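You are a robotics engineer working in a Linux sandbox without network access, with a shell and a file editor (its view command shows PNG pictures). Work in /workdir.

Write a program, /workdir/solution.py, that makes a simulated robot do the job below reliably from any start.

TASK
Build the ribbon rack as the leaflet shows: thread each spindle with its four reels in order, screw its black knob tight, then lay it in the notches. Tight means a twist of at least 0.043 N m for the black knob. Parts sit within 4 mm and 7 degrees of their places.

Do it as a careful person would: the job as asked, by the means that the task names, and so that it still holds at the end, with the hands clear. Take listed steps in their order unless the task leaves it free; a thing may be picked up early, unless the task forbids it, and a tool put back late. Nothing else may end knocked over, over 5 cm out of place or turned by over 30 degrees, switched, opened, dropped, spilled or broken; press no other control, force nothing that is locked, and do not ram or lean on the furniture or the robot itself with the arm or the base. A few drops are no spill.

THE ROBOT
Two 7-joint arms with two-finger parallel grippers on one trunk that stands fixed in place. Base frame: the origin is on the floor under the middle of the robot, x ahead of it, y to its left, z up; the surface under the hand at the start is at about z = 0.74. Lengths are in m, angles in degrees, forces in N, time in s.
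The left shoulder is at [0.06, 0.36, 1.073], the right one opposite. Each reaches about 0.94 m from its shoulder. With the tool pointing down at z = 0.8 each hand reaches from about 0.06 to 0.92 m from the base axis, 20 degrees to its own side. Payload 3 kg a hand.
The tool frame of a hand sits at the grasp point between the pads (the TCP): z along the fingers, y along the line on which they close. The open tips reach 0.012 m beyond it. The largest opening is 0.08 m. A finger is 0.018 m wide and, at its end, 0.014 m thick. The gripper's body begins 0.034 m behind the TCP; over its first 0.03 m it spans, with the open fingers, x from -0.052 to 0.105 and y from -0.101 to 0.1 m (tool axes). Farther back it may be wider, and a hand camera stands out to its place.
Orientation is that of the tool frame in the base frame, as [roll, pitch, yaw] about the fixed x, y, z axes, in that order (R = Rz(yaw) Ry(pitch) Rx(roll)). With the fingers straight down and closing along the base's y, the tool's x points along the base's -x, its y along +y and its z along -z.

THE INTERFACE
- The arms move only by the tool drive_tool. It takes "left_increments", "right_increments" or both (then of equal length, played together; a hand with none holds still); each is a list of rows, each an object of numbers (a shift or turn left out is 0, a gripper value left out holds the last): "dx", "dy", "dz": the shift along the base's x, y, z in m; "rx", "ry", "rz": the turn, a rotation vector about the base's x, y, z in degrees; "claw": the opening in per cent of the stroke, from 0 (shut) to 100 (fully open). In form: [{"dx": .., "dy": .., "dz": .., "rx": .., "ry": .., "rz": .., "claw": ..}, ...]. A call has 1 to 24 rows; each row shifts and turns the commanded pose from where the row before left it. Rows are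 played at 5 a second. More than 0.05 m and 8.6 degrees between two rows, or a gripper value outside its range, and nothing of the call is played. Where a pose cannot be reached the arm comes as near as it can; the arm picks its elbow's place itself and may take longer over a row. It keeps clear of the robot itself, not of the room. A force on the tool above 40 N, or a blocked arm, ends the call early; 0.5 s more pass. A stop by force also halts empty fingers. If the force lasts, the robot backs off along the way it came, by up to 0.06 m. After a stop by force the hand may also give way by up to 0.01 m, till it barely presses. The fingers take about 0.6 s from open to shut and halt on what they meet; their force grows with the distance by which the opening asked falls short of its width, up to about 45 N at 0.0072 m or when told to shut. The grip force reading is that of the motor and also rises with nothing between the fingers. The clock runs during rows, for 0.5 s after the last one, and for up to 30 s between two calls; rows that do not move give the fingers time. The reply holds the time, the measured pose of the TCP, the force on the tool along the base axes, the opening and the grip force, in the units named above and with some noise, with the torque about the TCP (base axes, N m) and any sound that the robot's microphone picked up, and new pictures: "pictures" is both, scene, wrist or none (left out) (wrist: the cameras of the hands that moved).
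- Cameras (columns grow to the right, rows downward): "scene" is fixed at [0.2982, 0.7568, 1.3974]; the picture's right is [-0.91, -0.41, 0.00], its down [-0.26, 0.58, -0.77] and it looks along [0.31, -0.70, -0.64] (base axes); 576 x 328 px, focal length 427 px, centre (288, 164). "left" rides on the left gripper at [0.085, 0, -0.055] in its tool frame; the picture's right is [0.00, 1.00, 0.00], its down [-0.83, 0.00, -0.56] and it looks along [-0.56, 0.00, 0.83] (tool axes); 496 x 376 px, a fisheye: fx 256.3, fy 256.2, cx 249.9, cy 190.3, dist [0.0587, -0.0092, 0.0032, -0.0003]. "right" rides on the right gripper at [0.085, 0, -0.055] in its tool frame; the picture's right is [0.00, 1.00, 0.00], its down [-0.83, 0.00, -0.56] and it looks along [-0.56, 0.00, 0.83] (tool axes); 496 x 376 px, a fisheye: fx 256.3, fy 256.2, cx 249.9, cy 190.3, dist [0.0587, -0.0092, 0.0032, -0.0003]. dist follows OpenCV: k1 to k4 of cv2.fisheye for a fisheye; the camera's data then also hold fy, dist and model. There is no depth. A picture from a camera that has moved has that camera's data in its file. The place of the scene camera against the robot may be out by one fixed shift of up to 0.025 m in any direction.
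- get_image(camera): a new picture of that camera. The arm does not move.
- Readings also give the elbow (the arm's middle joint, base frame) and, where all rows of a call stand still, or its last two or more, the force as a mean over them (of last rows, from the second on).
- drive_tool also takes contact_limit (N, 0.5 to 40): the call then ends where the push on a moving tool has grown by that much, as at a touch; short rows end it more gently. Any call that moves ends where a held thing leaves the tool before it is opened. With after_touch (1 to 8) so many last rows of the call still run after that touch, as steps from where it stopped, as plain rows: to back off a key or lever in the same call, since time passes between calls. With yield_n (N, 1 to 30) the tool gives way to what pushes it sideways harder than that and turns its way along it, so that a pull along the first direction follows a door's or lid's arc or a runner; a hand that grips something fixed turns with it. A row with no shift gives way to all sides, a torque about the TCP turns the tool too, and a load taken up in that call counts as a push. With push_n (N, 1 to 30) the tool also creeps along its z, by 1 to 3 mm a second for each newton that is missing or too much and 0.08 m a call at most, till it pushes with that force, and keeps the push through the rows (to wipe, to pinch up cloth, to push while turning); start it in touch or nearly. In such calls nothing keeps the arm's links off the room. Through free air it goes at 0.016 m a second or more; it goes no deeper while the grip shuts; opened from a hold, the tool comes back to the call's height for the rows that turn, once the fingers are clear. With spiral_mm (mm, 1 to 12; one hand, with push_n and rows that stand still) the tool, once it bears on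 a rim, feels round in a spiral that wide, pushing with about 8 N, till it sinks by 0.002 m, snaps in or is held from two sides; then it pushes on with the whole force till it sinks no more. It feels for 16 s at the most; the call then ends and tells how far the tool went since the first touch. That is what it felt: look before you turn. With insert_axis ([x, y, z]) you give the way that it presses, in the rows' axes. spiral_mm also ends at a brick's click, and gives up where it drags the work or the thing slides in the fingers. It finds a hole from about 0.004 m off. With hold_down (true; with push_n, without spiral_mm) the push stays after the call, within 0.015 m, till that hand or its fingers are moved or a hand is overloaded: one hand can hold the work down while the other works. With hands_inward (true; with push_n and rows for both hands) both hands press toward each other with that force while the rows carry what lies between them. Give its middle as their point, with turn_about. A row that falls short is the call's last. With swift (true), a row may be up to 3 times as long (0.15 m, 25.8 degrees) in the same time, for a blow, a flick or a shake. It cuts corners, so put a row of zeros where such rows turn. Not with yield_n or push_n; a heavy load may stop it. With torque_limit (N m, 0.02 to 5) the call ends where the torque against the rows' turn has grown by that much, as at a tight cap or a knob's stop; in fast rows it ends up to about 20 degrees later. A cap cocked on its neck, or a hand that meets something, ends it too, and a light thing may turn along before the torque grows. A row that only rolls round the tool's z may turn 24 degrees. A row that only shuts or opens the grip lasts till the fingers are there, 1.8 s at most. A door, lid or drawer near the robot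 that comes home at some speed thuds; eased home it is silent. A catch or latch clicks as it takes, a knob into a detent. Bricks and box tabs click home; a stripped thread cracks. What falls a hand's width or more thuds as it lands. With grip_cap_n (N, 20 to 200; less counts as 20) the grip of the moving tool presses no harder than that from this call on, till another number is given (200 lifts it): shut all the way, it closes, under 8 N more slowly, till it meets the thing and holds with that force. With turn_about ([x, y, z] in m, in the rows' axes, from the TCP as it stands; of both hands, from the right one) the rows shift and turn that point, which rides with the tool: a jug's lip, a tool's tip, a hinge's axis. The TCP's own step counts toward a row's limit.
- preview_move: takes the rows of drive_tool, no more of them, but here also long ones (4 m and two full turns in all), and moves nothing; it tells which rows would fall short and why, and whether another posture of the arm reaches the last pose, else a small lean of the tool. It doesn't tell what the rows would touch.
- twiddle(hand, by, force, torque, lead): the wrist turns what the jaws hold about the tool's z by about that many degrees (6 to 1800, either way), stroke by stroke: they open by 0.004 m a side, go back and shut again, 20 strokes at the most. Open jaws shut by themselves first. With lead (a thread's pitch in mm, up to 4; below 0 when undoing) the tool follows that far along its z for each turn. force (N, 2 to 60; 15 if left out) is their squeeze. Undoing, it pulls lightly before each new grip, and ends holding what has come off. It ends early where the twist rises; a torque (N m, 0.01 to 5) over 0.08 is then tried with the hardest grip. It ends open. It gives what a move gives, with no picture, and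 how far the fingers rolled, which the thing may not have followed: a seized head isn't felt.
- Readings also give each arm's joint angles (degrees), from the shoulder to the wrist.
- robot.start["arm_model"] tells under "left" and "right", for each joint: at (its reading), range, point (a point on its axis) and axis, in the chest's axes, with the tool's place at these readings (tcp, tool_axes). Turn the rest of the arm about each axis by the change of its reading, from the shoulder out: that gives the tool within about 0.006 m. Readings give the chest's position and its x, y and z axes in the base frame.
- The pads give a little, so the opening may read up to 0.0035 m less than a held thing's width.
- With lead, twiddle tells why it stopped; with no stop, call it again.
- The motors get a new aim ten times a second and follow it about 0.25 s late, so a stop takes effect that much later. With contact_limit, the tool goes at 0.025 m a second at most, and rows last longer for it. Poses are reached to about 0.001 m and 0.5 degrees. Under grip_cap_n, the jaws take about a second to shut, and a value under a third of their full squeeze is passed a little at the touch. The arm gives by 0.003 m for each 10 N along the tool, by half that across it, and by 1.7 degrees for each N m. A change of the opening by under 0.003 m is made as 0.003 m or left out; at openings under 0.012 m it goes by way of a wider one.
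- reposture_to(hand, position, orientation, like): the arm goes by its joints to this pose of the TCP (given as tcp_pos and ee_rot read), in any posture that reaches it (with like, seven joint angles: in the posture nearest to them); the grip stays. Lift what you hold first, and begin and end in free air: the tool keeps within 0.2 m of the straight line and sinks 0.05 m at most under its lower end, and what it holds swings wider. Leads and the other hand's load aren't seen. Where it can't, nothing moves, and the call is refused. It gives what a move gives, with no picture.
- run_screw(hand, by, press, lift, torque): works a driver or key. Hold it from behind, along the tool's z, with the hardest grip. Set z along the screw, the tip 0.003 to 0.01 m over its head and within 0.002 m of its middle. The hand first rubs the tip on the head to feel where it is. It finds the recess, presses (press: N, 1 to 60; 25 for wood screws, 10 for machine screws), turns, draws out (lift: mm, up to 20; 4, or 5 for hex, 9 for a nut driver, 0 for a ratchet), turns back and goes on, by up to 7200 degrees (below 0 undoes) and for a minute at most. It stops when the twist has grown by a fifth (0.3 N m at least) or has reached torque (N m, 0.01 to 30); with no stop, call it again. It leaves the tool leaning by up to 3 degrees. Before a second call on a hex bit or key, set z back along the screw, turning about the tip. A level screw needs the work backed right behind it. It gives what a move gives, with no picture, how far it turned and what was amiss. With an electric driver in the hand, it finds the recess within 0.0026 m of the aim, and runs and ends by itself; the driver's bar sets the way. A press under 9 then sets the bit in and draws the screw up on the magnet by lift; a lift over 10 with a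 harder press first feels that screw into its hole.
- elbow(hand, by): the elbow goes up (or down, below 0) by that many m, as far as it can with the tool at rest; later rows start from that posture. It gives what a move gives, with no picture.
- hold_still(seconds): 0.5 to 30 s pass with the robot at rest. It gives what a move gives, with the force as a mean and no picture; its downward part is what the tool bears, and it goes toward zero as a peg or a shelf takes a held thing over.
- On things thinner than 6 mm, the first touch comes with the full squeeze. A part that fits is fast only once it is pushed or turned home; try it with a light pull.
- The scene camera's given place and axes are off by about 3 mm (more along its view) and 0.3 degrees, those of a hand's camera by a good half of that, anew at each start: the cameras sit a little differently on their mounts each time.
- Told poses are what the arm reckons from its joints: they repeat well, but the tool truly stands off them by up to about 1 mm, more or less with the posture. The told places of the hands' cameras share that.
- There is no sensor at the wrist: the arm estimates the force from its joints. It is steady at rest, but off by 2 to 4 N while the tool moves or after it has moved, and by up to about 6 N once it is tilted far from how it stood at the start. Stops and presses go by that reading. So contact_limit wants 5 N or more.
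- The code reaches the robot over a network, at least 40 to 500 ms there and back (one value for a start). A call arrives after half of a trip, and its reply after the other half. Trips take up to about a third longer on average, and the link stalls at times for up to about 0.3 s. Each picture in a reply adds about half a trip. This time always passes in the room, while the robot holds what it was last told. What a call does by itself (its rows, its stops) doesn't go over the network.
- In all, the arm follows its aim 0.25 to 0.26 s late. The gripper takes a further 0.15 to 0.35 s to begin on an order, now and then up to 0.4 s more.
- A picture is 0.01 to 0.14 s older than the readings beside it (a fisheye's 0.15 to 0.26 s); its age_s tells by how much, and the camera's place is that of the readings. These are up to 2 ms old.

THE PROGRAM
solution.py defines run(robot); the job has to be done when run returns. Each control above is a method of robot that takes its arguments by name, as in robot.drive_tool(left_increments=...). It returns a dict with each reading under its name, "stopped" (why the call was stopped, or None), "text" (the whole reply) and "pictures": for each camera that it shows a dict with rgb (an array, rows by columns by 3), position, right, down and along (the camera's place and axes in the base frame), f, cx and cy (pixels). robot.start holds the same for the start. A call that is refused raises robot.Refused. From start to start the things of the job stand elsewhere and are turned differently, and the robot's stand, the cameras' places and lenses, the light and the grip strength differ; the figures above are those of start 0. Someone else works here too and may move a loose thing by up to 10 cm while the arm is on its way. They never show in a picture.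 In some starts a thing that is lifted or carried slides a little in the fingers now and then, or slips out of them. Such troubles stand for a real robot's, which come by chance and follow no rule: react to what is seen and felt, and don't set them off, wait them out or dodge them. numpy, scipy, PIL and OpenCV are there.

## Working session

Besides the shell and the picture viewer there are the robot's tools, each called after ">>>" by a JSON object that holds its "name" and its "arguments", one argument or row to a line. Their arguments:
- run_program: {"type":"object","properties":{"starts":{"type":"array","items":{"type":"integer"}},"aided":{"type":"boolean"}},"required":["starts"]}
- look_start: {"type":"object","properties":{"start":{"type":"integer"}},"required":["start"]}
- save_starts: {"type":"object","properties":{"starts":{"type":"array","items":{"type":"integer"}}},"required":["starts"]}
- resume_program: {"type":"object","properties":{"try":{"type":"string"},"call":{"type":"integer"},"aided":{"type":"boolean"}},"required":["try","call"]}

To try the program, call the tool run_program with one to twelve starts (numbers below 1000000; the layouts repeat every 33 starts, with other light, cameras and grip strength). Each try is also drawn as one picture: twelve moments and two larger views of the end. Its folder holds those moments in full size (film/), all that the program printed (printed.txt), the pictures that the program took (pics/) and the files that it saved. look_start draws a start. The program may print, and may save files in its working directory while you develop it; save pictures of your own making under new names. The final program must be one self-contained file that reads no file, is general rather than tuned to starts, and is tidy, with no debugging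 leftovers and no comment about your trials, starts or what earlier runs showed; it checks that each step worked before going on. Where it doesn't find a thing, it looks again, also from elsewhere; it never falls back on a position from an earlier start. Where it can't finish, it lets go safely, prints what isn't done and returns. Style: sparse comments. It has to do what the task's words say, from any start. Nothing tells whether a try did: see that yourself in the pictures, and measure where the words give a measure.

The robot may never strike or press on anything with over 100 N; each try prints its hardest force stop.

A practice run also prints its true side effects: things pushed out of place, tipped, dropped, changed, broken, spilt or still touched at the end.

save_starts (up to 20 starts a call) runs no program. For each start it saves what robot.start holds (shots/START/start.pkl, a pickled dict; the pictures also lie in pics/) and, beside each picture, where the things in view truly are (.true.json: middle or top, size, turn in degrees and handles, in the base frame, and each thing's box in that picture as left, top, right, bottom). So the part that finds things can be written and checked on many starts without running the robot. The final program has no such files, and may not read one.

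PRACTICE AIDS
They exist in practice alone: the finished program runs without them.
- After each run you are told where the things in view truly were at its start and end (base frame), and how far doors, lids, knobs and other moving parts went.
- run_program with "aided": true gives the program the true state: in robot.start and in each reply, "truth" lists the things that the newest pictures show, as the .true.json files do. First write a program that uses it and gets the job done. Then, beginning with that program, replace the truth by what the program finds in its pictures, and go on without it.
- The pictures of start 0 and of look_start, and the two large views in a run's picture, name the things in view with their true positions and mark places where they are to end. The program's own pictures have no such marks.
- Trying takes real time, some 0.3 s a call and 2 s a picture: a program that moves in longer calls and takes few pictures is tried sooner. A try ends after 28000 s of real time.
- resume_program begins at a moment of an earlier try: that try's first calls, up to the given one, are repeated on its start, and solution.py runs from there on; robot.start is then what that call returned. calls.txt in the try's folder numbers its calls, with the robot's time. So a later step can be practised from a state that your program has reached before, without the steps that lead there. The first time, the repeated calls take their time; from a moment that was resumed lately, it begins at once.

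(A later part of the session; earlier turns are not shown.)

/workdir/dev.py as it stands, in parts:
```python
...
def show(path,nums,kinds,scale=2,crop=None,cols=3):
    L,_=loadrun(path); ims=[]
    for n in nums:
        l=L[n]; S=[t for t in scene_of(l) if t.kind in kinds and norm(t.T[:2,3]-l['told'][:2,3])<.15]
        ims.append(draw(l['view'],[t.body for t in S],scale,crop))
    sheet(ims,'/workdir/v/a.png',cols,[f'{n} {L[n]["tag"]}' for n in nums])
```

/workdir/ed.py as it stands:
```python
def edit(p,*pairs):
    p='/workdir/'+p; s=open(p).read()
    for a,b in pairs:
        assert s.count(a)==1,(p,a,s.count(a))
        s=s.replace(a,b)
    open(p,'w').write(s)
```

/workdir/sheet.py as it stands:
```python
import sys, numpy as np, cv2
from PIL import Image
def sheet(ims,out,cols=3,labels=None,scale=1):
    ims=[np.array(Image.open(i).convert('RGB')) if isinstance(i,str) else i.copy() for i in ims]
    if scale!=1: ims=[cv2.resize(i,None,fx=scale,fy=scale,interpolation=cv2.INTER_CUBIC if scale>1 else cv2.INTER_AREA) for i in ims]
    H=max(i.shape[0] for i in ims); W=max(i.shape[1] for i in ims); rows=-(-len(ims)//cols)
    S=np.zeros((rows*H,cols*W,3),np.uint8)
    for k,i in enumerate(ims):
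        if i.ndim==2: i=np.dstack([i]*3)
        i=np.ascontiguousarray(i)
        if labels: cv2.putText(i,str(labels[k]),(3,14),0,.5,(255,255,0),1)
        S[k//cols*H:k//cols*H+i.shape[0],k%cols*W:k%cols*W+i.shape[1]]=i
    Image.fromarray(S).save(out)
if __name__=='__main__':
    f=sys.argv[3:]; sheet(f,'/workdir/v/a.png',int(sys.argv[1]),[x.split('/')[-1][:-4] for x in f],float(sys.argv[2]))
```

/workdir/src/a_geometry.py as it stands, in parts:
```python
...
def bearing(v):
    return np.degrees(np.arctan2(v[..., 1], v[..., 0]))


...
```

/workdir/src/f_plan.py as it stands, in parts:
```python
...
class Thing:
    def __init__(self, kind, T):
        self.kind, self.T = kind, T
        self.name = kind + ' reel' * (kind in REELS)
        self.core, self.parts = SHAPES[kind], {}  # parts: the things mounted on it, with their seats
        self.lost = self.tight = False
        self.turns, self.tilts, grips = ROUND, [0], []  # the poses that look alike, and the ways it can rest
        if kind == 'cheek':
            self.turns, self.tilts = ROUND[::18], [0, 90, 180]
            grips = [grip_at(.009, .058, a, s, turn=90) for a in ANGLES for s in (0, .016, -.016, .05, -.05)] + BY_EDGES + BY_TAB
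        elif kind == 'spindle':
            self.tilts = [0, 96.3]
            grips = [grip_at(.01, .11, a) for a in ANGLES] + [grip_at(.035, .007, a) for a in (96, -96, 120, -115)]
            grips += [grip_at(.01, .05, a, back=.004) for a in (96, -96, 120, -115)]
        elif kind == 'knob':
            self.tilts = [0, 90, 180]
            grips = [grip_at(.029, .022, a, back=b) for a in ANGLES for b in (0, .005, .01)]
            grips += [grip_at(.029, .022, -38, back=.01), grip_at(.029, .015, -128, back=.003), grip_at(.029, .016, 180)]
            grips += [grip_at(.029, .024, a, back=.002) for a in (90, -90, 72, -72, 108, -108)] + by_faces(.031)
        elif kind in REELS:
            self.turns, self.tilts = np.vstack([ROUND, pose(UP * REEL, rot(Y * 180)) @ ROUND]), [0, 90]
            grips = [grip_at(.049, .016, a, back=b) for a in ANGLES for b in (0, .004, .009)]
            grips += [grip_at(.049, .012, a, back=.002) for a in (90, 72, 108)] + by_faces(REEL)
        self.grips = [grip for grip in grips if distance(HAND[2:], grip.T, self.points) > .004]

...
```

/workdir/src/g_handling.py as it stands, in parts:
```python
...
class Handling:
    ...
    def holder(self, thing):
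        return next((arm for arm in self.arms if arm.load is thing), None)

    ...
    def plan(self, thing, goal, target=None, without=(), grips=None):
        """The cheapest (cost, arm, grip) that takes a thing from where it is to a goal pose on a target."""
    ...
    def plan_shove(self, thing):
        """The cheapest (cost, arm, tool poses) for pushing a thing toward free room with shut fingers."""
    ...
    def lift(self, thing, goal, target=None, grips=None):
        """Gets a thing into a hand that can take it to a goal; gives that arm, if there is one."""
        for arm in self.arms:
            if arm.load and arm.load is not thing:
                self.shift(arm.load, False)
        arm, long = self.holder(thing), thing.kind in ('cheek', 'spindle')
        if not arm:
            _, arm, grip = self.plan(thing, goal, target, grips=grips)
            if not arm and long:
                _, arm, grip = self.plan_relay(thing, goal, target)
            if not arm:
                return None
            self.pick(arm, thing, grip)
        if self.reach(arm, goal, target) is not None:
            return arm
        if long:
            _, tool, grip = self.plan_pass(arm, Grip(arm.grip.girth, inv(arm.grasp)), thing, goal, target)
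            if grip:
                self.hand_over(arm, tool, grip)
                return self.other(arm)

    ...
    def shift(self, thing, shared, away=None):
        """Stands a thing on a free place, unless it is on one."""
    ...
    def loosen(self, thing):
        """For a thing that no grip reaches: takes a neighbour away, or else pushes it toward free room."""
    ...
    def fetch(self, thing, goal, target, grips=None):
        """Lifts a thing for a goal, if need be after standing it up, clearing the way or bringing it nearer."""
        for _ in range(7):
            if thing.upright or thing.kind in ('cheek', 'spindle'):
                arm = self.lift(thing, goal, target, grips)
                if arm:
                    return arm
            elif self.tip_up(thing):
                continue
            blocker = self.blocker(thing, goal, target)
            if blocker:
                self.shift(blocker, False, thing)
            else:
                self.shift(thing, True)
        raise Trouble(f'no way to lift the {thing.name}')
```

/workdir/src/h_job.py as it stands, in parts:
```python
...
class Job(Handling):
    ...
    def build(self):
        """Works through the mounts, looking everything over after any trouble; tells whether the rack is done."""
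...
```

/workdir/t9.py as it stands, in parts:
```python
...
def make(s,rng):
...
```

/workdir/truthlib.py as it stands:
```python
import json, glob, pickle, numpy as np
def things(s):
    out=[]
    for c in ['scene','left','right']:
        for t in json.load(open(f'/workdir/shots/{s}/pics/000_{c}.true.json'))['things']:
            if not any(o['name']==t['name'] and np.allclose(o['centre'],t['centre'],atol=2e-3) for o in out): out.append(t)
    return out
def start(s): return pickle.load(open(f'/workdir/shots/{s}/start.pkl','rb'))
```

```bash
cd /workdir && cat > /tmp/e3.py <<'EOF'
from ed import edit
edit('src/g_handling.py',
("""            if thing.upright or thing.kind in ('cheek', 'spindle'):
                arm = self.lift(thing, goal, target, grips)
""","""            if thing.upright or thing.long:
                arm = self.lift(thing, goal, target, grips)
"""),
("""            if blocker:
                self.shift(blocker, False, thing)
            else:
                self.shift(thing, True)
""","""            if blocker:
                self.shift(blocker, False, thing)
            elif thing.upright or thing.long or self.holder(thing):
                self.shift(thing, True)
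            else:
                self.loosen(thing)
"""),
("""        arm, long = self.holder(thing), thing.kind in ('cheek', 'spindle')
""","""        arm = self.holder(thing)
"""),
("if not arm and long:","if not arm and thing.long:"),
("        if long:\n","        if thing.long:\n"))
edit('src/f_plan.py',
("""        self.lost = self.tight = False
""","""        self.long = kind in ('cheek', 'spindle')  # it can go from hand to hand
        self.lost = self.tight = False
"""))
EOF
PYTHONPATH=. python3 /tmp/e3.py && (python3 t23.py 0 033_start49 > /tmp/o0 & python3 t23.py 1 033_start49 > /tmp/o1; wait; cat /tmp/o0 /tmp/o1); bash t9s.sh 3 | cut -c1-220 | tail -12; python3 build.py hooks.py ex20.py
```

```text
033_start49_114 knob 0s knobL/52°[2.0] >0.76,0.55 @L/38°[2.0] knobL
033_start49_170 spindle 2s spinL pass >0.62,-0.08
033_start49_78 knob 11s spinL >0.62,0.41 knobL/52°[0.6] >0.75,0.54 @L/38°[0.6] knobL/52°[2.0] >0.75,0.54 @L/38°[2.0] knobL
033_start49_29 cheek 0s cheeL[0.3] @L[0.3]
0 5s ['@L[0.5]', '@L[0.5]'] [] 2 | Trouble: no [] ['Trouble:'] 0 | 1 4s ['@R[0.5]', '@R[0.5]'] [] 2 | 2 3s ['@R[0.5]', '@R[0.5]'] [] 1 | 3 5s ['@L[0.5]', '@L[0.5]'] [] 3 | 4 6s ['@L[0.5]', '@L[0.5]'] [] 2 | 5 4s ['@R[0.5
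```

```bash
cd /workdir && cat t9s.sh; bash t9s.sh 3 | tr '|' '\n' | grep -v "\[\] [0-9] $" ; grep -h -A1 -B1 "Trouble" o1.txt o2.txt | cut -c1-400
```

```text
(timeout 570 python3 t9.py $1 0 > /tmp/a0.txt 2>&1 &  timeout 570 python3 t9.py $1 1 > /tmp/a1.txt 2>&1; wait); cat /tmp/a0.txt /tmp/a1.txt | sort -n | python3 -c "
import sys,re
for l in sys.stdin:
    w=l.split(); print(*w[:2],[w[i+1] for i in range(len(w)-1) if w[i]=='pass' and w[i+1][0]=='@'], [x for x in w if '!' in x or 'Trouble' in x], len([x for x in w if x[0]=='>']),end=' | ')"
 Trouble: no [] ['Trouble:'] 0 
 9 22s ['@L[0.5]'] ["!!'recover'"] 1 
 
```

```bash
cd /workdir && grep -h -A1 "Trouble" /tmp/a0.txt /tmp/a1.txt | cut -c1-500
```

```text
Trouble: no grip reaches the purple reel.
9 22s cheeL(10) cheeL redR oranR yellR greeL knobL spinR pass @L[0.5] spinL >0.62,-0.04 tealR/20° @R/20° blueL !!'recover'
```

```bash
cd /workdir && cat > t25.py <<'EOF'
from t9 import *
rng=np.random.default_rng(3)
for s in range(1,10,2): J=make(s,rng)
for t in J.things: print(t.name,t.T[:3,3],bearing(t.T[:3,0]).round())
print([t for t in things(9) if 'leaflet' in t['name']])
try: J.build()
except KeyError: pass
print(J.log)
p=J.all('purple')[0]; print(p.T[:3,3],J.plan(p,None),J.plan(p,None,without=[J.things[-1] if J.things[-1].kind=='leaflet' else J.all('leaflet')[0]])[:2],J.plan(p,None,without=J.all('base'))[:2], J.plan_shove(p)[:2])
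EOF
python3 t25.py | cut -c1-330; ls runs | grep -E "start(9|42)$"; grep -h take_stock runs/*_start9/printed.txt runs/*_start42/printed.txt
```

```text
base [0.73 0.14 0.74] -90.0
cheek [0.796 0.331 0.747] -94.0
cheek [0.792 0.277 0.747] -94.0
spindle [0.535 0.157 0.74 ] 50.0
red reel [ 0.731 -0.312  0.74 ] -80.0
orange reel [ 0.6   -0.234  0.74 ] -43.0
yellow reel [ 0.733 -0.027  0.74 ] 143.0
green reel [ 0.642 -0.042  0.74 ] 162.0
spindle [0.681 0.415 0.74 ] -82.0
teal reel [ 0.828 -0.038  0.74 ] -178.0
blue reel [0.553 0.034 0.74 ] -74.0
purple reel [ 0.915 -0.134  0.74 ] -77.0
pink reel [ 0.637 -0.14   0.74 ] -97.0
knob [0.62  0.263 0.74 ] 141.0
knob [0.687 0.315 0.74 ] -141.0
block [0.794 0.304 0.74 ] -94.0
leaflet [0.9055 0.1511 0.74  ] -8.0
[]
Trouble: no grip reaches the purple reel.
['cheeL(10)', 'cheeL', 'redR', 'oranR', 'yellR', 'greeL', 'knobL', 'spinR', 'pass', '@L[0.5]', 'spinL', '>0.62,-0.04', 'tealR/20°', '@R/20°', 'blueL']
[ 0.915 -0.134  0.74 ] (inf, None, None) (np.float64(6.129504669802374), <dev.Arm object at 0x7f5f8b8b1d50>) (inf, None) (inf, None)
017_start9
031_start42
[53] #13 t80 take_stock leaflet [0.904 0.21  0.74 ] -6
[55] #13 t86 take_stock leaflet [0.908 0.21  0.74 ] -4
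```

>>> {"name": "run_program", "arguments": {
  "starts": [52,56,57,58,60,61,62,63],
  "aided": true
}}

```text
start 52: the program ran to its end; ended at 1470 s after 895 calls; force stops 0; side effects: none; picture: runs/035_start52/film.png
truly, at the start (base frame, m): rack base middle [0.773, 0.073, 0.747], turned 11.0 degrees; notched cheek middle [0.729, 0.357, 0.783], turned -95.0 degrees; notched cheek middle [0.724, 0.303, 0.783], turned -95.0 degrees; wooden spindle middle [0.573, 0.005, 0.807], turned -41.0 degrees; red ribbon reel middle [0.681, -0.08, 0.752], turned 138.0 degrees; orange ribbon reel middle [0.832, -0.279, 0.752], turned -178.0 degrees; yellow ribbon reel middle [0.865, -0.072, 0.752], turned 87.0 degrees; green ribbon reel middle [0.589, 0.128, 0.752], turned 12.0 degrees; wooden spindle middle [0.682, 0.215, 0.807], turned 178.0 degrees; teal ribbon reel middle [0.612, -0.277, 0.752], turned 4.0 degrees; blue ribbon reel middle [0.584, -0.075, 0.752], turned -65.0 degrees; purple ribbon reel middle [0.724, -0.229, 0.752], turned -14.0 degrees; pink ribbon reel middle [0.863, -0.165, 0.752], turned 96.0 degrees; black knob middle [0.58, 0.067, 0.755], turned 92.0 degrees; black knob middle [0.558, 0.23, 0.755], turned 132.0 degrees; cheek block middle [0.727, 0.33, 0.748], turned -95.0 degrees
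truly, at the end (base frame, m): rack base middle [0.773, 0.073, 0.747], turned 11.0 degrees; notched cheek middle [0.831, 0.085, 0.781], turned -169.0 degrees; notched cheek middle [0.715, 0.062, 0.781], turned -169.0 degrees; wooden spindle middle [0.768, 0.038, 0.796], turned -79.0 degrees; red ribbon reel middle [0.743, 0.033, 0.795], turned -79.0 degrees; orange ribbon reel middle [0.769, 0.038, 0.795], turned 101.0 degrees; yellow ribbon reel middle [0.793, 0.043, 0.795], turned 101.0 degrees; green ribbon reel middle [0.816, 0.048, 0.795], turned -79.0 degrees; wooden spindle middle [0.754, 0.104, 0.796], turned -79.0 degrees; teal ribbon reel middle [0.729, 0.099, 0.795], turned 101.0 degrees; blue ribbon reel middle [0.755, 0.104, 0.795], turned -79.0 degrees; purple ribbon reel middle [0.779, 0.109, 0.795], turned 101.0 degrees; pink ribbon reel middle [0.802, 0.113, 0.795], turned 101.0 degrees; black knob middle [0.829, 0.119, 0.796], turned -79.0 degrees; black knob middle [0.843, 0.053, 0.796], turned -79.0 degrees

start 56: the program ran to its end; ended at 1257 s after 771 calls; force stops 0; side effects: none; picture: runs/035_start56/film.png
truly, at the start (base frame, m): rack base middle [0.8, -0.004, 0.747], turned 115.0 degrees; notched cheek middle [0.831, 0.237, 0.783], turned -90.0 degrees; notched cheek middle [0.831, 0.183, 0.783], turned -90.0 degrees; wooden spindle middle [0.677, 0.276, 0.807], turned 138.0 degrees; red ribbon reel middle [0.859, -0.277, 0.752], turned -58.0 degrees; orange ribbon reel middle [0.7, -0.291, 0.752], turned 100.0 degrees; yellow ribbon reel middle [0.573, -0.019, 0.752], turned 106.0 degrees; green ribbon reel middle [0.8, -0.374, 0.752], turned -150.0 degrees; wooden spindle middle [0.626, 0.052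, 0.807], turned -78.0 degrees; teal ribbon reel middle [0.679, -0.375, 0.752], turned -146.0 degrees; blue ribbon reel middle [0.551, 0.086, 0.752], turned 152.0 degrees; purple ribbon reel middle [0.609, -0.209, 0.752], turned 175.0 degrees; pink ribbon reel middle [0.783, -0.18, 0.752], turned -22.0 degrees; black knob middle [0.615, 0.22, 0.755], turned -161.0 degrees; black knob middle [0.721, 0.204, 0.755], turned -34.0 degrees; cheek block middle [0.831, 0.21, 0.748], turned -90.0 degrees
truly, at the end (base frame, m): rack base middle [0.8, -0.004, 0.747], turned 115.0 degrees; notched cheek middle [0.774, 0.049, 0.781], turned -65.0 degrees; notched cheek middle [0.825, -0.057, 0.781], turned -65.0 degrees; wooden spindle middle [0.773, -0.03, 0.796], turned 26.0 degrees; red ribbon reel middle [0.846, -0.023, 0.795], turned 25.0 degrees; orange ribbon reel middle [0.835, 0.001, 0.795], turned -155.0 degrees; yellow ribbon reel middle [0.825, 0.023, 0.795], turned 26.0 degrees; green ribbon reel middle [0.814, 0.045, 0.795], turned -155.0 degrees; wooden spindle middle [0.835, 0.0, 0.796], turned -154.0 degrees; teal ribbon reel middle [0.784, -0.053, 0.795], turned -154.0 degrees; blue ribbon reel middle [0.773, -0.029, 0.795], turned 25.0 degrees; purple ribbon reel middle [0.762, -0.007, 0.795], turned -155.0 degrees; pink ribbon reel middle [0.752, 0.015, 0.795], turned -154.0 degrees; black knob middle [0.802, 0.07, 0.796], turned 25.0 degrees; black knob middle [0.74, 0.04, 0.796], turned 26.0 degrees

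start 57: the program ran to its end; ended at 3137 s after 1809 calls; force stops 0; side effects: none; picture: runs/035_start57/film.png
truly, at the start (base frame, m): rack base middle [0.641, -0.014, 0.747], turned 176.0 degrees; notched cheek middle [0.776, 0.196, 0.783], turned -103.0 degrees; notched cheek middle [0.764, 0.143, 0.783], turned -103.0 degrees; wooden spindle middle [0.666, 0.254, 0.807], turned -165.0 degrees; red ribbon reel middle [0.66, -0.304, 0.752], turned -127.0 degrees; orange ribbon reel middle [0.717, -0.39, 0.752], turned 16.0 degrees; yellow ribbon reel middle [0.797, 0.032, 0.752], turned 165.0 degrees; green ribbon reel middle [0.711, -0.176, 0.752], turned -62.0 degrees; wooden spindle middle [0.61, 0.112, 0.807], turned -13.0 degrees; teal ribbon reel middle [0.51, -0.266, 0.752], turned 81.0 degrees; blue ribbon reel middle [0.533, -0.455, 0.752], turned -148.0 degrees; purple ribbon reel middle [0.569, -0.176, 0.752], turned -54.0 degrees; pink ribbon reel middle [0.812, -0.255, 0.752], turned -55.0 degrees; black knob middle [0.509, 0.02, 0.755], turned 133.0 degrees; black knob middle [0.568, 0.21, 0.755], turned -8.0 degrees; cheek block middle [0.77, 0.169, 0.748], turned -103.0 degrees
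truly, at the end (base frame, m): rack base middle [0.64, -0.015, 0.747], turned 176.0 degrees; notched cheek middle [0.699, -0.02, 0.781], turned -4.0 degrees; notched cheek middle [0.582, -0.011, 0.781], turned -4.0 degrees; wooden spindle middle [0.65, -0.05, 0.796], turned -94.0 degrees; red ribbon reel middle [0.68, 0.015, 0.795], turned -94.0 degrees; orange ribbon reel middle [0.654, 0.017, 0.795], turned -94.0 degrees; yellow ribbon reel middle [0.63, 0.019, 0.795], turned 86.0 degrees; green ribbon reel middle [0.605, 0.021, 0.795], turned 86.0 degrees; wooden spindle middle [0.655, 0.017, 0.796], turned -94.0 degrees; teal ribbon reel middle [0.675, -0.052, 0.795], turned 86.0 degrees; blue ribbon reel middle [0.649, -0.05, 0.795], turned -94.0 degrees; purple ribbon reel middle [0.625, -0.048, 0.795], turned -94.0 degrees; pink ribbon reel middle [0.601, -0.046, 0.795], turned -94.0 degrees; black knob middle [0.573, -0.044, 0.796], turned -94.0 degrees; black knob middle [0.578, 0.023, 0.796], turned -95.0 degrees

start 58: the program ran to its end; ended at 1739 s after 854 calls; force stops 0; side effects: none; picture: runs/035_start58/film.png
truly, at the start (base frame, m): rack base middle [0.686, 0.166, 0.747], turned -86.0 degrees; notched cheek middle [0.759, 0.36, 0.783], turned -91.0 degrees; notched cheek middle [0.759, 0.306, 0.783], turned -91.0 degrees; wooden spindle middle [0.519, 0.364, 0.807], turned 98.0 degrees; red ribbon reel middle [0.541, -0.168, 0.752], turned -90.0 degrees; orange ribbon reel middle [0.748, 0.005, 0.752], turned 49.0 degrees; yellow ribbon reel middle [0.511, -0.011, 0.752], turned 4.0 degrees; green ribbon reel middle [0.535, 0.193, 0.752], turned 72.0 degrees; wooden spindle middle [0.656, 0.323, 0.807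], turned -48.0 degrees; teal ribbon reel middle [0.642, -0.173, 0.752], turned -59.0 degrees; blue ribbon reel middle [0.621, -0.014, 0.752], turned 49.0 degrees; purple ribbon reel middle [0.737, -0.129, 0.752], turned 60.0 degrees; pink ribbon reel middle [0.824, 0.203, 0.752], turned 97.0 degrees; black knob middle [0.742, 0.423, 0.755], turned 49.0 degrees; black knob middle [0.855, 0.371, 0.755], turned -91.0 degrees; cheek block middle [0.759, 0.333, 0.748], turned -91.0 degrees
truly, at the end (base frame, m): rack base middle [0.686, 0.166, 0.747], turned -86.0 degrees; notched cheek middle [0.689, 0.106, 0.781], turned -86.0 degrees; notched cheek middle [0.682, 0.225, 0.781], turned -86.0 degrees; wooden spindle middle [0.719, 0.18, 0.796], turned 4.0 degrees; red ribbon reel middle [0.65, 0.197, 0.795], turned 3.0 degrees; orange ribbon reel middle [0.651, 0.173, 0.795], turned 3.0 degrees; yellow ribbon reel middle [0.653, 0.149, 0.795], turned 3.0 degrees; green ribbon reel middle [0.654, 0.125, 0.795], turned 3.0 degrees; wooden spindle middle [0.651, 0.175, 0.796], turned 3.0 degrees; teal ribbon reel middle [0.718, 0.204, 0.795], turned 4.0 degrees; blue ribbon reel middle [0.719, 0.18, 0.795], turned 3.0 degrees; purple ribbon reel middle [0.721, 0.156, 0.795], turned 4.0 degrees; pink ribbon reel middle [0.722, 0.13, 0.795], turned 3.0 degrees; black knob middle [0.655, 0.098, 0.796], turned -177.0 degrees; black knob middle [0.724, 0.103, 0.796], turned 3.0 degrees

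start 60: the program ran to its end; ended at 1747 s after 1015 calls; force stops 0; side effects: none; picture: runs/035_start60/film.png
truly, at the start (base frame, m): rack base middle [0.68, 0.202, 0.747], turned 11.0 degrees; notched cheek middle [0.763, 0.424, 0.783], turned -74.0 degrees; notched cheek middle [0.777, 0.372, 0.783], turned -74.0 degrees; wooden spindle middle [0.521, 0.244, 0.807], turned -160.0 degrees; red ribbon reel middle [0.648, -0.127, 0.752], turned 4.0 degrees; orange ribbon reel middle [0.857, -0.113, 0.752], turned 158.0 degrees; yellow ribbon reel middle [0.823, 0.005, 0.752], turned 45.0 degrees; green ribbon reel middle [0.833, 0.247, 0.752], turned 85.0 degrees; wooden spindle middle [0.654, 0.431, 0.807], turned 170.0 degrees; teal ribbon reel middle [0.691, -0.206, 0.752], turned 141.0 degrees; blue ribbon reel middle [0.522, 0.115, 0.752], turned -156.0 degrees; purple ribbon reel middle [0.689, 0.061, 0.752], turned -96.0 degrees; pink ribbon reel middle [0.696, -0.029, 0.752], turned -107.0 degrees; black knob middle [0.54, 0.397, 0.755], turned 38.0 degrees; black knob middle [0.491, 0.326, 0.755], turned -45.0 degrees; cheek block middle [0.77, 0.398, 0.748], turned -74.0 degrees
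truly, at the end (base frame, m): rack base middle [0.68, 0.202, 0.747], turned 11.0 degrees; notched cheek middle [0.737, 0.214, 0.781], turned -169.0 degrees; notched cheek middle [0.622, 0.19, 0.781], turned -168.0 degrees; wooden spindle middle [0.674, 0.166, 0.796], turned -78.0 degrees; red ribbon reel middle [0.649, 0.161, 0.795], turned 102.0 degrees; orange ribbon reel middle [0.673, 0.166, 0.795], turned -78.0 degrees; yellow ribbon reel middle [0.699, 0.171, 0.795], turned -79.0 degrees; green ribbon reel middle [0.723, 0.176, 0.795], turned 101.0 degrees; wooden spindle middle [0.66, 0.232, 0.796], turned 102.0 degrees; teal ribbon reel middle [0.635, 0.227, 0.795], turned -78.0 degrees; blue ribbon reel middle [0.661, 0.232, 0.795], turned -78.0 degrees; purple ribbon reel middle [0.684, 0.237, 0.795], turned 102.0 degrees; pink ribbon reel middle [0.708, 0.242, 0.795], turned -78.0 degrees; black knob middle [0.735, 0.248, 0.796], turned -78.0 degrees; black knob middle [0.75, 0.181, 0.796], turned 102.0 degrees; cheek block middle [0.77, 0.398, 0.748], turned -74.0 degrees

start 61: the program ran to its end; ended at 2519 s after 1474 calls; force stops 0; side effects: none; picture: runs/035_start61/film.png
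truly, at the start (base frame, m): rack base middle [0.631, 0.044, 0.747], turned 169.0 degrees; notched cheek middle [0.665, 0.256, 0.783], turned -112.0 degrees; notched cheek middle [0.645, 0.205, 0.783], turned -112.0 degrees; wooden spindle middle [0.482, 0.072, 0.807], turned -168.0 degrees; red ribbon reel middle [0.544, -0.231, 0.752], turned -117.0 degrees; orange ribbon reel middle [0.647, -0.345, 0.752], turned 93.0 degrees; yellow ribbon reel middle [0.82, 0.004, 0.752], turned -15.0 degrees; green ribbon reel middle [0.791, -0.256, 0.752], turned -3.0 degrees; wooden spindle middle [0.798, 0.254, 0.807], turned -62.0 degrees; teal ribbon reel middle [0.611, -0.1, 0.752], turned -177.0 degrees; blue ribbon reel middle [0.819, -0.097, 0.752], turned 131.0 degrees; purple ribbon reel middle [0.808, -0.181, 0.752], turned 4.0 degrees; pink ribbon reel middle [0.698, -0.13, 0.752], turned -27.0 degrees; black knob middle [0.502, 0.216, 0.755], turned 62.0 degrees; black knob middle [0.794, 0.082, 0.755], turned 165.0 degrees; cheek block middle [0.655, 0.231, 0.748], turned -112.0 degrees
truly, at the end (base frame, m): rack base middle [0.63, 0.045, 0.747], turned 168.0 degrees; notched cheek middle [0.572, 0.057, 0.781], turned 168.0 degrees; notched cheek middle [0.688, 0.032, 0.781], turned -12.0 degrees; wooden spindle middle [0.648, 0.076, 0.796], turned -102.0 degrees; red ribbon reel middle [0.673, 0.071, 0.795], turned -102.0 degrees; orange ribbon reel middle [0.647, 0.076, 0.795], turned 78.0 degrees; yellow ribbon reel middle [0.624, 0.081, 0.795], turned -102.0 degrees; green ribbon reel middle [0.6, 0.086, 0.795], turned 78.0 degrees; wooden spindle middle [0.633, 0.01, 0.796], turned -102.0 degrees; teal ribbon reel middle [0.658, 0.004, 0.795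], turned -102.0 degrees; blue ribbon reel middle [0.634, 0.01, 0.795], turned 78.0 degrees; purple ribbon reel middle [0.61, 0.015, 0.795], turned 77.0 degrees; pink ribbon reel middle [0.585, 0.02, 0.795], turned -101.0 degrees; black knob middle [0.573, 0.092, 0.796], turned 78.0 degrees; black knob middle [0.558, 0.026, 0.796], turned -102.0 degrees

start 62: the program ran to its end; ended at 1603 s after 869 calls; force stops 0; side effects: none; picture: runs/035_start62/film.png
truly, at the start (base frame, m): rack base middle [0.672, 0.094, 0.747], turned 120.0 degrees; notched cheek middle [0.777, 0.325, 0.783], turned -123.0 degrees; notched cheek middle [0.747, 0.28, 0.783], turned -123.0 degrees; wooden spindle middle [0.629, 0.328, 0.807], turned -3.0 degrees; red ribbon reel middle [0.508, -0.191, 0.752], turned -10.0 degrees; orange ribbon reel middle [0.572, -0.32, 0.752], turned -77.0 degrees; yellow ribbon reel middle [0.604, -0.126, 0.752], turned 121.0 degrees; green ribbon reel middle [0.524, -0.096, 0.752], turned -15.0 degrees; wooden spindle middle [0.547, 0.274, 0.807], turned -100.0 degrees; teal ribbon reel middle [0.882, -0.167, 0.752], turned 95.0 degrees; blue ribbon reel middle [0.515, 0.135, 0.752], turned -7.0 degrees; purple ribbon reel middle [0.727, -0.157, 0.752], turned -3.0 degrees; pink ribbon reel middle [0.788, -0.079, 0.752], turned 142.0 degrees; black knob middle [0.502, 0.072, 0.755], turned 158.0 degrees; black knob middle [0.529, 0.376, 0.755], turned -90.0 degrees; cheek block middle [0.762, 0.302, 0.748], turned -123.0 degrees
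truly, at the end (base frame, m): rack base middle [0.672, 0.094, 0.747], turned 120.0 degrees; notched cheek middle [0.701, 0.043, 0.781], turned 120.0 degrees; notched cheek middle [0.643, 0.145, 0.781], turned 120.0 degrees; wooden spindle middle [0.629, 0.328, 0.807], turned -3.0 degrees; red ribbon reel middle [0.559, 0.231, 0.781], turned 30.0 degrees; orange ribbon reel middle [0.559, 0.231, 0.805], turned -38.0 degrees; yellow ribbon reel middle [0.559, 0.231, 0.829], turned -151.0 degrees; green ribbon reel middle [0.559, 0.232, 0.853], turned 5.0 degrees; wooden spindle middle [0.559, 0.231, 0.807], turned -133.0 degrees; teal ribbon reel middle [0.882, -0.167, 0.752], turned 95.0 degrees; blue ribbon reel middle [0.515, 0.135, 0.752], turned -7.0 degrees; purple ribbon reel middle [0.727, -0.157, 0.752], turned -3.0 degrees; pink ribbon reel middle [0.788, -0.079, 0.752], turned 142.0 degrees; black knob middle [0.461, 0.07, 0.755], turned 132.0 degrees; black knob middle [0.529, 0.376, 0.755], turned -90.0 degrees

start 63: the program ran to its end; ended at 1719 s after 1032 calls; force stops 0; side effects: none; picture: runs/035_start63/film.png
truly, at the start (base frame, m): rack base middle [0.584, 0.088, 0.747], turned 3.0 degrees; notched cheek middle [0.76, 0.215, 0.783], turned -81.0 degrees; notched cheek middle [0.768, 0.162, 0.783], turned -81.0 degrees; wooden spindle middle [0.781, 0.368, 0.807], turned 78.0 degrees; red ribbon reel middle [0.592, -0.113, 0.752], turned -147.0 degrees; orange ribbon reel middle [0.639, -0.307, 0.752], turned 113.0 degrees; yellow ribbon reel middle [0.718, -0.03, 0.752], turned -180.0 degrees; green ribbon reel middle [0.783, -0.256, 0.752], turned 107.0 degrees; wooden spindle middle [0.819, 0.079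, 0.807], turned -100.0 degrees; teal ribbon reel middle [0.7, -0.227, 0.752], turned 178.0 degrees; blue ribbon reel middle [0.582, -0.208, 0.752], turned 37.0 degrees; purple ribbon reel middle [0.74, 0.083, 0.752], turned -93.0 degrees; pink ribbon reel middle [0.822, -0.054, 0.752], turned 133.0 degrees; black knob middle [0.573, 0.38, 0.755], turned 113.0 degrees; black knob middle [0.587, 0.232, 0.755], turned -168.0 degrees; cheek block middle [0.764, 0.188, 0.748], turned -81.0 degrees
truly, at the end (base frame, m): rack base middle [0.591, 0.094, 0.747], turned 0.0 degrees; notched cheek middle [0.532, 0.095, 0.781], turned 180.0 degrees; notched cheek middle [0.651, 0.094, 0.781], turned 180.0 degrees; wooden spindle middle [0.579, 0.128, 0.796], turned 90.0 degrees; red ribbon reel middle [0.555, 0.061, 0.795], turned -90.0 degrees; orange ribbon reel middle [0.579, 0.061, 0.795], turned 90.0 degrees; yellow ribbon reel middle [0.603, 0.06, 0.795], turned -90.0 degrees; green ribbon reel middle [0.628, 0.06, 0.795], turned 90.0 degrees; wooden spindle middle [0.579, 0.06, 0.796], turned -90.0 degrees; teal ribbon reel middle [0.553, 0.129, 0.795], turned -90.0 degrees; blue ribbon reel middle [0.578, 0.129, 0.795], turned 90.0 degrees; purple ribbon reel middle [0.603, 0.129, 0.795], turned -90.0 degrees; pink ribbon reel middle [0.627, 0.128, 0.795], turned -90.0 degrees; black knob middle [0.656, 0.128, 0.796], turned -90.0 degrees; black knob middle [0.657, 0.06, 0.796], turned -90.0 degrees
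```

```bash
cd /workdir; rm -rf src_035; cp -r src src_035; for s in 52 56 57 58 60 61 62 63; do echo == $s $(python3 rep.py 035 $s | tail -1 | sed -E 's/ +/ /g'); grep -E "Trouble|search|shove|stopped in|Not done|built" runs/035_start$s/printed.txt | sed -E 's/ +/ /g; s/lost False//; s/the commanded pose.*//' | cut -c1-120 | uniq | head -26; done
```

```text
== 52 end cheekx2 [0.2 0.7 0. ] spindlex2 [-0.7 0.6 0.5] reelx8 [-2.2 1.3 -0.5] knobx2 [-1.8 1. 0.5]
Trouble: TEST dropped the cheek (0 parts) at [0.718 0.21 0.902] row 5.
[127] #29 t214 search cheek  [0.7254 0.2221 0.7456] tilt 77 err [ 0.5 -0.4 -0.5]
Trouble: the orange reel is not where it was.
[344] #71 t573 search orange  [ 0.9235 -0.3068 0.74 ] tilt 0 err [ 0.5 -0.8 0. ]
The rack is built.
== 56 end cheekx2 [0.4 1.2 0. ] spindlex2 [0.8 1.5 0.5] reelx8 [ 2.5 1.7 -0.5] knobx2 [0.7 1.8 0.5]
Trouble: TEST dropped the red reel (0 parts) at [ 0.763 -0.11 0.915] row 7.
[210] #45 t331 search red  [ 0.804 -0.1792 0.7636] tilt 3 err [-0.6 -0.5 -0.4]
The rack is built.
== 57 end cheekx2 [-0.9 0.9 0. ] spindlex2 [-0.7 1. 0.5] reelx8 [-1.8 1.3 -0.5] knobx2 [-1. 0.4 0.5]
Trouble: TEST dropped the cheek (0 parts) at [0.734 0.08 0.842] row 6.
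[122] #29 t203 search cheek  [0.7135 0.118 0.7429] tilt 74 err [ 0.4 1. -0.2]
Trouble: TEST dropped the front spindle (0 parts) at [0.73 0.211 0.843] row 4.
[196] #45 t340 search spindle  [0.631 0.1454 0.7592] tilt 96 err [-0.6 0. -0.1]
[293] #59 t527 shove cheek [0.7778 0.0382 0.769 ] -> [0.6825 0.0932 0.769 ]
Trouble: the cheek had to be pushed.
[354] #73 t620 search cheek  [0.6873 0.1456 0.7445] tilt 90 err [0.2 0.1 0.5]
[363] #73 t668 shove cheek [0.7533 0.0859 0.755 ] -> [0.676 0.1066 0.755 ]
Trouble: the cheek had to be pushed.
[424] #87 t761 search cheek  [0.6286 0.1762 0.7445] tilt 90 err [-0.8 -0.2 0.5]
 [434] drive_tool travel/move/drive ['heard: thud', 'stopped in row 14 (right hand): the held thing left the tool; 
Trouble: the cheek slipped out.
[501] #103 t903 search cheek  [0.7271 0.3613 0.7445] tilt 90 err [-0.6 0.1 0.5]
[501] #103 t903 search cheek lost True [0.668 0.119 0.9302] tilt 93 err [-105. -194.4 176.4]
Trouble: the cheek is not to be found.
[566] #117 t1029 search cheek lost True [0.668 0.119 0.9302] tilt 93 err [-105. -194.4 176.4]
Trouble: the cheek is not to be found.
[629] #131 t1139 search cheek lost True [0.668 0.119 0.9302] tilt 93 err [-105. -194.4 176.4]
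Trouble: the cheek is not to be found.
[693] #145 t1249 search cheek  [0.7735 0.3019 0.7546] tilt 94 err [-0.2 0.7 0.1]
Trouble: TEST dropped the cheek (0 parts) at [0.623 0.024 0.918] row 7.
[828] #169 t1494 search spindle  [0.6308 0.3154 0.74 ] tilt 0 err [-0.2 0.4 -0. ]
[828] #169 t1494 search cheek  [0.6656 0.3209 0.7585] tilt 102 err [-0. -0.2 -0.8]
[838] #169 t1548 shove cheek [0.7457 0.3472 0.755 ] -> [0.7103 0.3118 0.755 ]
Trouble: the cheek had to be pushed.
[896] #183 t1637 search cheek  [0.6329 0.2914 0.7445] tilt 90 err [0. 0. 0.5]
== 58 end cheekx2 [ 1.1 -1.2 0. ] spindlex2 [ 0.6 -0.3 0.5] reelx8 [ 2.7 -0.8 -0.5] knobx2 [ 0.2 -1.7 0.5]
Trouble: TEST dropped the back spindle (5 parts) at [ 0.699 -0.009 0.863] row 2.
[725] #124 t1427 search spindle  [ 0.6912 -0.0163 0.74 ] tilt 0 err [ 0.2 -0.3 -0. ]
 [751] drive_tool travel/move/drive ['heard: thud, thud', 'stopped in row 5 (left hand): the held thing left the tool; 
Trouble: the back spindle slipped out.
[814] #142 t1633 search spindle  [0.7033 0.1147 0.8303] tilt 121 err [ 0.2 -1.7 -1.7]
The rack is built.
== 60 end cheekx2 [-0.8 0.9 0. ] spindlex2 [-1.9 -0.7 0.5] reelx8 [-3.4 -0.9 -0.5] knobx2 [-2.7 0.7 0.5]
Trouble: TEST dropped the cheek (0 parts) at [0.623 0.19 0.842] row 15.
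[154] #33 t257 search cheek  [0.5786 0.1898 0.7445] tilt 90 err [ 0.3 -0.3 0.5]
Trouble: the red reel is not where it was.
[274] #58 t473 search red  [ 0.5691 -0.0727 0.74 ] tilt 0 err [ 0.1 -0.7 0. ]
Trouble: the fingers met something beside the yellow reel.
Trouble: TEST dropped the back spindle (0 parts) at [0.609 0.01 0.843] row 11.
[684] #131 t1171 search spindle  [0.5997 0.072 0.7592] tilt 96 err [-0.5 -0.4 -0.1]
The rack is built.
== 61 end cheekx2 [-0.4 0.7 0. ] spindlex2 [ 1.8 -0.4 0.5] reelx8 [ 2.8 -0.6 -0.5] knobx2 [ 1. -0.4 0.5]
Trouble: TEST dropped the cheek (0 parts) at [0.679 0.068 0.794] row 7.
[121] #29 t206 search cheek  [0.6746 0.1235 0.7445] tilt 70 err [0.5 1.5 0.2]
[128] #29 t251 shove cheek [0.6063 0.1816 0.7705] -> [0.6836 0.1608 0.7705]
Trouble: the cheek had to be pushed.
[189] #43 t346 search cheek  [0.7379 0.1063 0.7445] tilt 90 err [0.2 0.3 0.5]
Trouble: TEST dropped the cheek (0 parts) at [0.628 0.155 0.793] row 4.
[356] #73 t631 search cheek  [0.6609 0.218 0.7559] tilt 1 err [-0.3 0.7 -0.1]
Trouble: the yellow reel has moved in the fingers.
Trouble: the teal reel is not where it was.
[812] #155 t1386 search teal  [ 0.5614 -0.0709 0.74 ] tilt 0 err [0.4 1.1 0. ]
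Trouble: TEST dropped the back knob (0 parts) at [ 0.626 -0.148 0.914] row 11.
[976] #191 t1624 search knob  [ 0.924 -0.2036 0.771 ] tilt 180 err [-0. 1.4 0.5]
Trouble: the back knob is not where it was.
[1047] #206 t1752 search knob  [ 0.924 -0.2035 0.771 ] tilt 180 err [0. 1.5 0.5]
Trouble: the back knob is not where it was.
[1114] #221 t1872 search knob  [ 0.9241 -0.2033 0.771 ] tilt 180 err [0.1 1.7 0.5]
Trouble: the back knob is not where it was.
[1206] #239 t2024 search knob  [ 0.8138 -0.2663 0.7548] tilt 90 err [-0. 0.7 -0.2]
Trouble: TEST dropped the back spindle (5 parts) at [ 0.638 -0.101 0.874] row 5.
[1433] #274 t2423 search spindle  [ 0.6059 -0.13 0.7558] tilt 78 err [ 0.1 0.3 -0.9]
The rack is built.
== 62 end cheekx2 [0.3 0.4 0. ] spindlex2 [236.1 -45.8 11.5] reelx8 [-295. -85.4 57.5] knobx2 [250.2 160.7 -40.5]
 [184] drive_tool travel/move/drive ['heard: thud', 'stopped in row 7 (right hand): the held thing left the tool; 
Trouble: the yellow reel slipped out.
[246] #51 t432 search yellow  [ 0.6015 -0.125 0.74 ] tilt 0 err [ 0.5 -1. 0. ]
Trouble: TEST dropped the front knob (0 parts) at [0.501 0.07 0.914] row 2.
[358] #77 t629 search knob lost True [0.5015 0.0702 0.9143] tilt 0 err [ 40.4 0.1 174.8]
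Trouble: the front knob is not to be found.
[426] #91 t759 search knob lost True [0.5015 0.0702 0.9143] tilt 0 err [ 40.4 0.1 174.8]
Trouble: the front knob is not to be found.
[488] #105 t877 search knob lost True [0.5015 0.0702 0.9143] tilt 0 err [ 40.4 0.1 174.8]
Trouble: the front knob is not to be found.
[552] #119 t998 search knob lost True [0.5015 0.0702 0.9143] tilt 0 err [ 40.4 0.1 174.8]
Trouble: the front knob is not to be found.
[612] #133 t1111 search knob lost True [0.5015 0.0702 0.9143] tilt 0 err [ 40.4 0.1 174.8]
Trouble: the front knob is not to be found.
[672] #147 t1226 search knob lost True [0.5015 0.0702 0.9143] tilt 0 err [ 40.4 0.1 174.8]
Trouble: the front knob is not to be found.
[735] #161 t1342 search knob lost True [0.5015 0.0702 0.9143] tilt 0 err [ 40.4 0.1 174.8]
Trouble: the front knob is not to be found.
[801] #175 t1467 search knob lost True [0.5015 0.0702 0.9143] tilt 0 err [ 40.4 0.1 174.8]
Trouble: the front knob is not to be found.
[865] #189 t1586 search knob lost True [0.5015 0.0702 0.9143] tilt 0 err [ 40.4 0.1 174.8]
Trouble: the front knob is not to be found.
Not done: the front knob is not on the front spindle; the front spindle is not on the base; the teal reel is not on the 
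== 63 end cheekx2 [1. 1. 0.] spindlex2 [-0. 0. 0.5] reelx8 [-2. 1. -0.5] knobx2 [0.5 0. 0.5]
Trouble: TEST dropped the cheek (0 parts) at [0.742 0.145 0.793] row 2.
[161] #35 t243 search cheek  [0.767 0.162 0.7468] tilt 0 err [ 0.1 0.1 -1.2]
Trouble: TEST dropped the back spindle (0 parts) at [ 0.65 -0.09 0.783] row 1.
[538] #101 t858 search spindle  [ 0.6482 -0.0904 0.74 ] tilt 0 err [ 0.2 0.6 -0. ]
Trouble: the purple reel is not where it was.
[654] #126 t1035 search purple  [0.7279 0.001 0.74 ] tilt 0 err [-0.1 1. 0. ]
Trouble: TEST dropped the back spindle (5 parts) at [0.545 0.13 0.951] row 10.
[926] #169 t1490 search spindle  [0.5379 0.1595 0.7675] tilt 61 err [ 0. 1.4 -0.7]
[931] #169 t1537 shove spindle [0.5916 0.0528 0.8345] -> [0.5916 0.1928 0.8345]
Trouble: the back spindle had to be pushed.
[991] #183 t1625 search spindle  [0.6423 0.2734 0.757 ] tilt 78 err [ 0.2 0.2 -0.3]
The rack is built.
```

```bash
cd /workdir && grep -B4 -A1 "fingers met" runs/035_start60/printed.txt | sed -E 's/ +/ /g' | cut -c1-160; grep -A14 "fingers met" runs/035_start60/printed.txt | grep -E "pick|search" | sed -E 's/ +/ /g' | cut -c1-160; grep -B4 "yellow reel has moved" runs/035_start61/printed.txt | sed -E 's/ +/ /g' | cut -c1-160; grep -A22 "yellow reel has moved" runs/035_start61/printed.txt | grep -E "grasp|lower" | head -3| sed -E 's/ +/ /g' | cut -c1-160; grep -B1 "back knob is not where" runs/035_start61/printed.txt | sed -E 's/ +/ /g' | cut -c1-160; grep -A6 "^\[1114\].*search" runs/035_start61/printed.txt | sed -E 's/ +/ /g' | cut -c1-160
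```

```text
 #66 lower/hover spindle q 0.85 n 197 moved [0.3 0.6 0. ] err [ 0.6 0.2 -0. ]
[313] #66 t538 lower orange at [0.6108 0.0116 0.829 ] dz 0.0 F [ 1.2 -0.6 0.8] err [-0.3 -0.4 0. ]
[319] #68 t543 seated orange True q 0.92 n 128
 #69 g/pick yellow q 0.93 n 159 moved [-0.2 -0.3 0. ] err [ 0.7 -0.6 0. ]
Trouble: the fingers met something beside the yellow reel.
 [328] elbow [ 5.4 6.2 -39. ] -> [-15.5 1.4 -17.6] 
 #84 g/pick yellow q 0.95 n 160 moved [ 0.1 -0.4 0. ] err [ 0.6 -0.5 0. ]
[396] #85 t676 pick yellow right lean 20 cost 0.0 w 0.0497
 #89 g/pick green q 0.96 n 160 moved [-0.2 0.1 0. ] err [ 0.2 -0.2 0. ]
[422] #90 t720 pick green left lean 10 cost 0.0 w 0.0484
[456] #92 t782 seated orange True q 0.90 n 115
 #93 g/pick yellow q 0.94 n 175 moved [0. 0.5 0. ] err [-0.1 1.4 0. ]
[467] #94 t804 pick yellow left lean 20 cost 0.0 w 0.0482
 #95 grasp yellow q 0.36 moved [0. 0. 0.] [0. 0. 0.] err [ 0.7 1.2 -0.1]
Trouble: the yellow reel has moved in the fingers.
 #103 grasp yellow q 0.48 moved [ 0.7 -0. -0.2] [-0. 0.7 0. ] err [-0.4 0.9 -0.2]
[501] #103 t858 lower yellow at [0.6199 0.4506 0.7449] dz -0.1 F [-0.2 -1.5 0.9] err [-0.1 1.6 -0.1]
 #107 grasp yellow q 0.90 moved [0.2 0.1 0.2] [-0. 0.5 0. ] err [ 0.1 1.1 -0.6]
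 #192 g/pick knob q 0.35 n 66 moved [0. 0. 0.] err [-0. 1.4 0.5]
Trouble: the back knob is not where it was.
--
 #207 g/pick knob q 0.35 n 66 moved [0. 0. 0.] err [0. 1.5 0.5]
Trouble: the back knob is not where it was.
--
 #225 tip_up/set_down knob q 0.16 n 82 moved [0. 0. 0.] err [-10. 12. -0.2]
Trouble: the back knob is not where it was.
[1114] #221 t1872 search knob lost False [ 0.9241 -0.2033 0.771 ] tilt 180 err [0.1 1.7 0.5]
 #222 g/pick knob q 0.42 n 65 moved [-2.7 -0.5 0. ] err [-2.5 1.2 0.5]
[1127] #223 t1903 pick knob right lean 52 cost 0.6 w 0.0286
 #224 grasp knob q 0.85 moved [1.5 0.1 2.5] [-0. 0.1 -0. ] err [-0. 2. -0.1]
[1135] #224 t1915 lower knob at [ 0.8027 -0.2548 0.7666] dz -0.1 F [ 1. -1.7 0.7] err [-0.4 1.3 -0.4]
 #225 tip_up/set_down knob q 0.16 n 82 moved [0. 0. 0.] err [-10. 12. -0.2]
Trouble: the back knob is not where it was.
```

```bash
cd /workdir && cat > t24.py <<'EOF'
from dev import *
show('035_start61',[95,103,192],['yellow','knob'],1.3)
EOF
python3 t24.py
```

```text
(no output)
```

View /workdir/v/a.png

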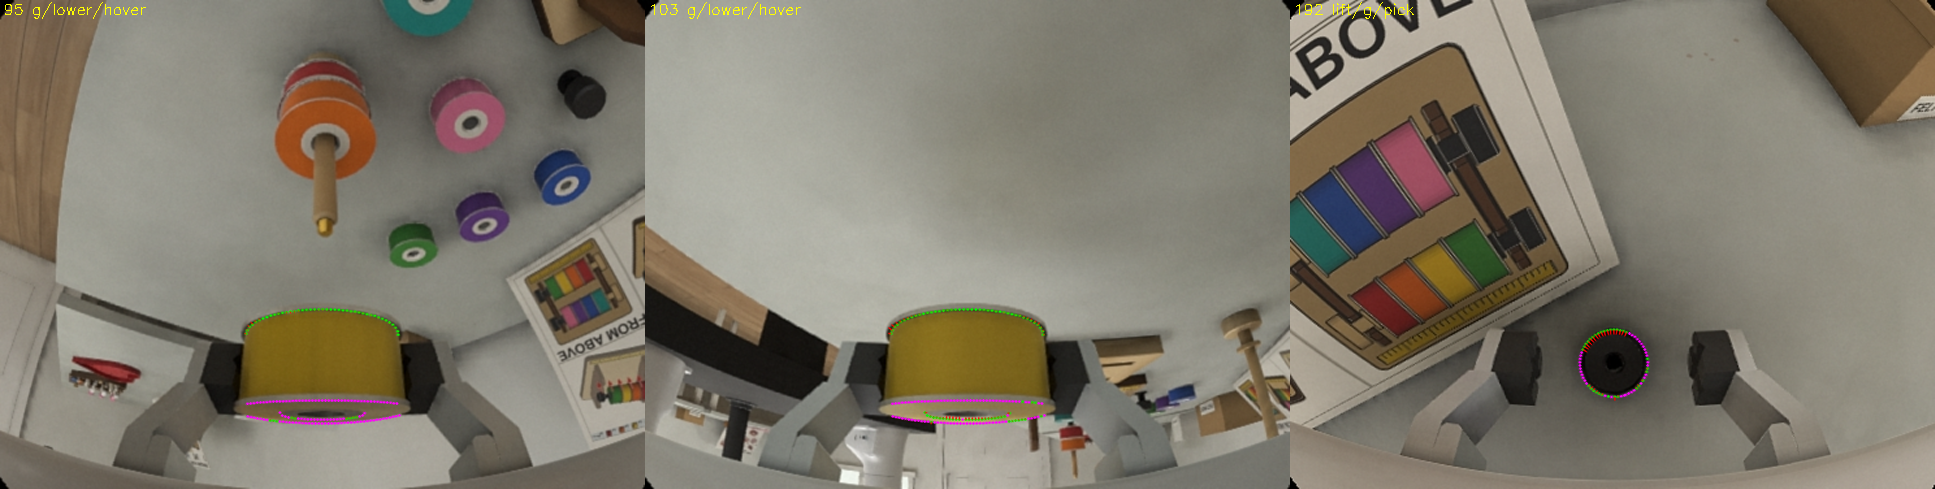

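```bash
cd /workdir && cat runs/0{21,24,31}_start*/printed.txt | grep Trouble | sed -E 's/(red|orange|yellow|green|teal|blue|purple|pink) reel/reel/; s/(front|back) //; s/(left|right) //' | cut -c1-70 | sort | uniq -c | sort -rn | head -20; echo; cat runs/0{31,32,33,35}_start*/printed.txt | grep -E "grasp (red|orange|yellow|green|teal|blue|purple|pink|knob|cheek|spindle) q" | awk '{k=$3; if(k!="knob"&&k!="cheek"&&k!="spindle")k="reel"; print k, int($5*10)/10}' | sort | uniq -c | awk '{printf "%s %s:%s  ", $2,$3,$1}'; echo; cat runs/0{31,32,33,35}_start*/printed.txt | grep -E "^ +#[0-9]+ [a-z_]+/[a-z_]+ [a-z]+ q" | awk '{k=$3; if(k!="knob"&&k!="cheek"&&k!="spindle"&&k!="base")k="reel"; print k, int($5*10)/10}' | sort | uniq -c | awk '{printf "%s %s:%s  ", $2,$3,$1}'
```

```text
     13 Trouble: the spindle is not to be found.
      9 Trouble: the reel slipped out.
      7 Trouble: the reel is not where it was.
      6 Trouble: no way to move the knob to a free place.
      6 Trouble: no way to move the cheek to a free place.
      2 Trouble: the spindle slipped out.
      2 Trouble: the spindle is not in its place.
      2 Trouble: the knob is not where it was.
      2 Trouble: the cheek slipped out.
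      2 Trouble: the arm fell short.
      1 Trouble: the knob is not in its place.
      1 Trouble: the fingers met something beside the spindle.

cheek 0.5:2  cheek 0.6:27  cheek 0.7:14  cheek 0.8:16  cheek 0.9:76  knob 0.6:2  knob 0.7:6  knob 0.8:21  knob 0.9:99  reel 0.3:2  reel 0.4:3  reel 0.5:1  reel 0.7:3  reel 0.8:7  reel 0.9:239  spindle 0.1:2  spindle 0.5:5  spindle 0.6:50  spindle 0.7:55  spindle 0.8:20  spindle 0.9:63  
base 0.3:3  base 0.4:8  base 0.5:12  base 0.6:29  base 0.7:74  base 0.8:53  base 0.9:2  cheek 0.2:1  cheek 0.4:1  cheek 0.6:5  cheek 0.7:6  cheek 0.8:71  cheek 0.9:31  knob 0:2  knob 0.1:1  knob 0.3:2  knob 0.4:1  knob 0.6:3  knob 0.7:6  knob 0.8:22  knob 0.9:50  reel 0:10  reel 0.7:1  reel 0.8:11  reel 0.9:262  spindle 0.5:2  spindle 0.6:24  spindle 0.7:382  spindle 0.8:539  spindle 0.9:182  
```

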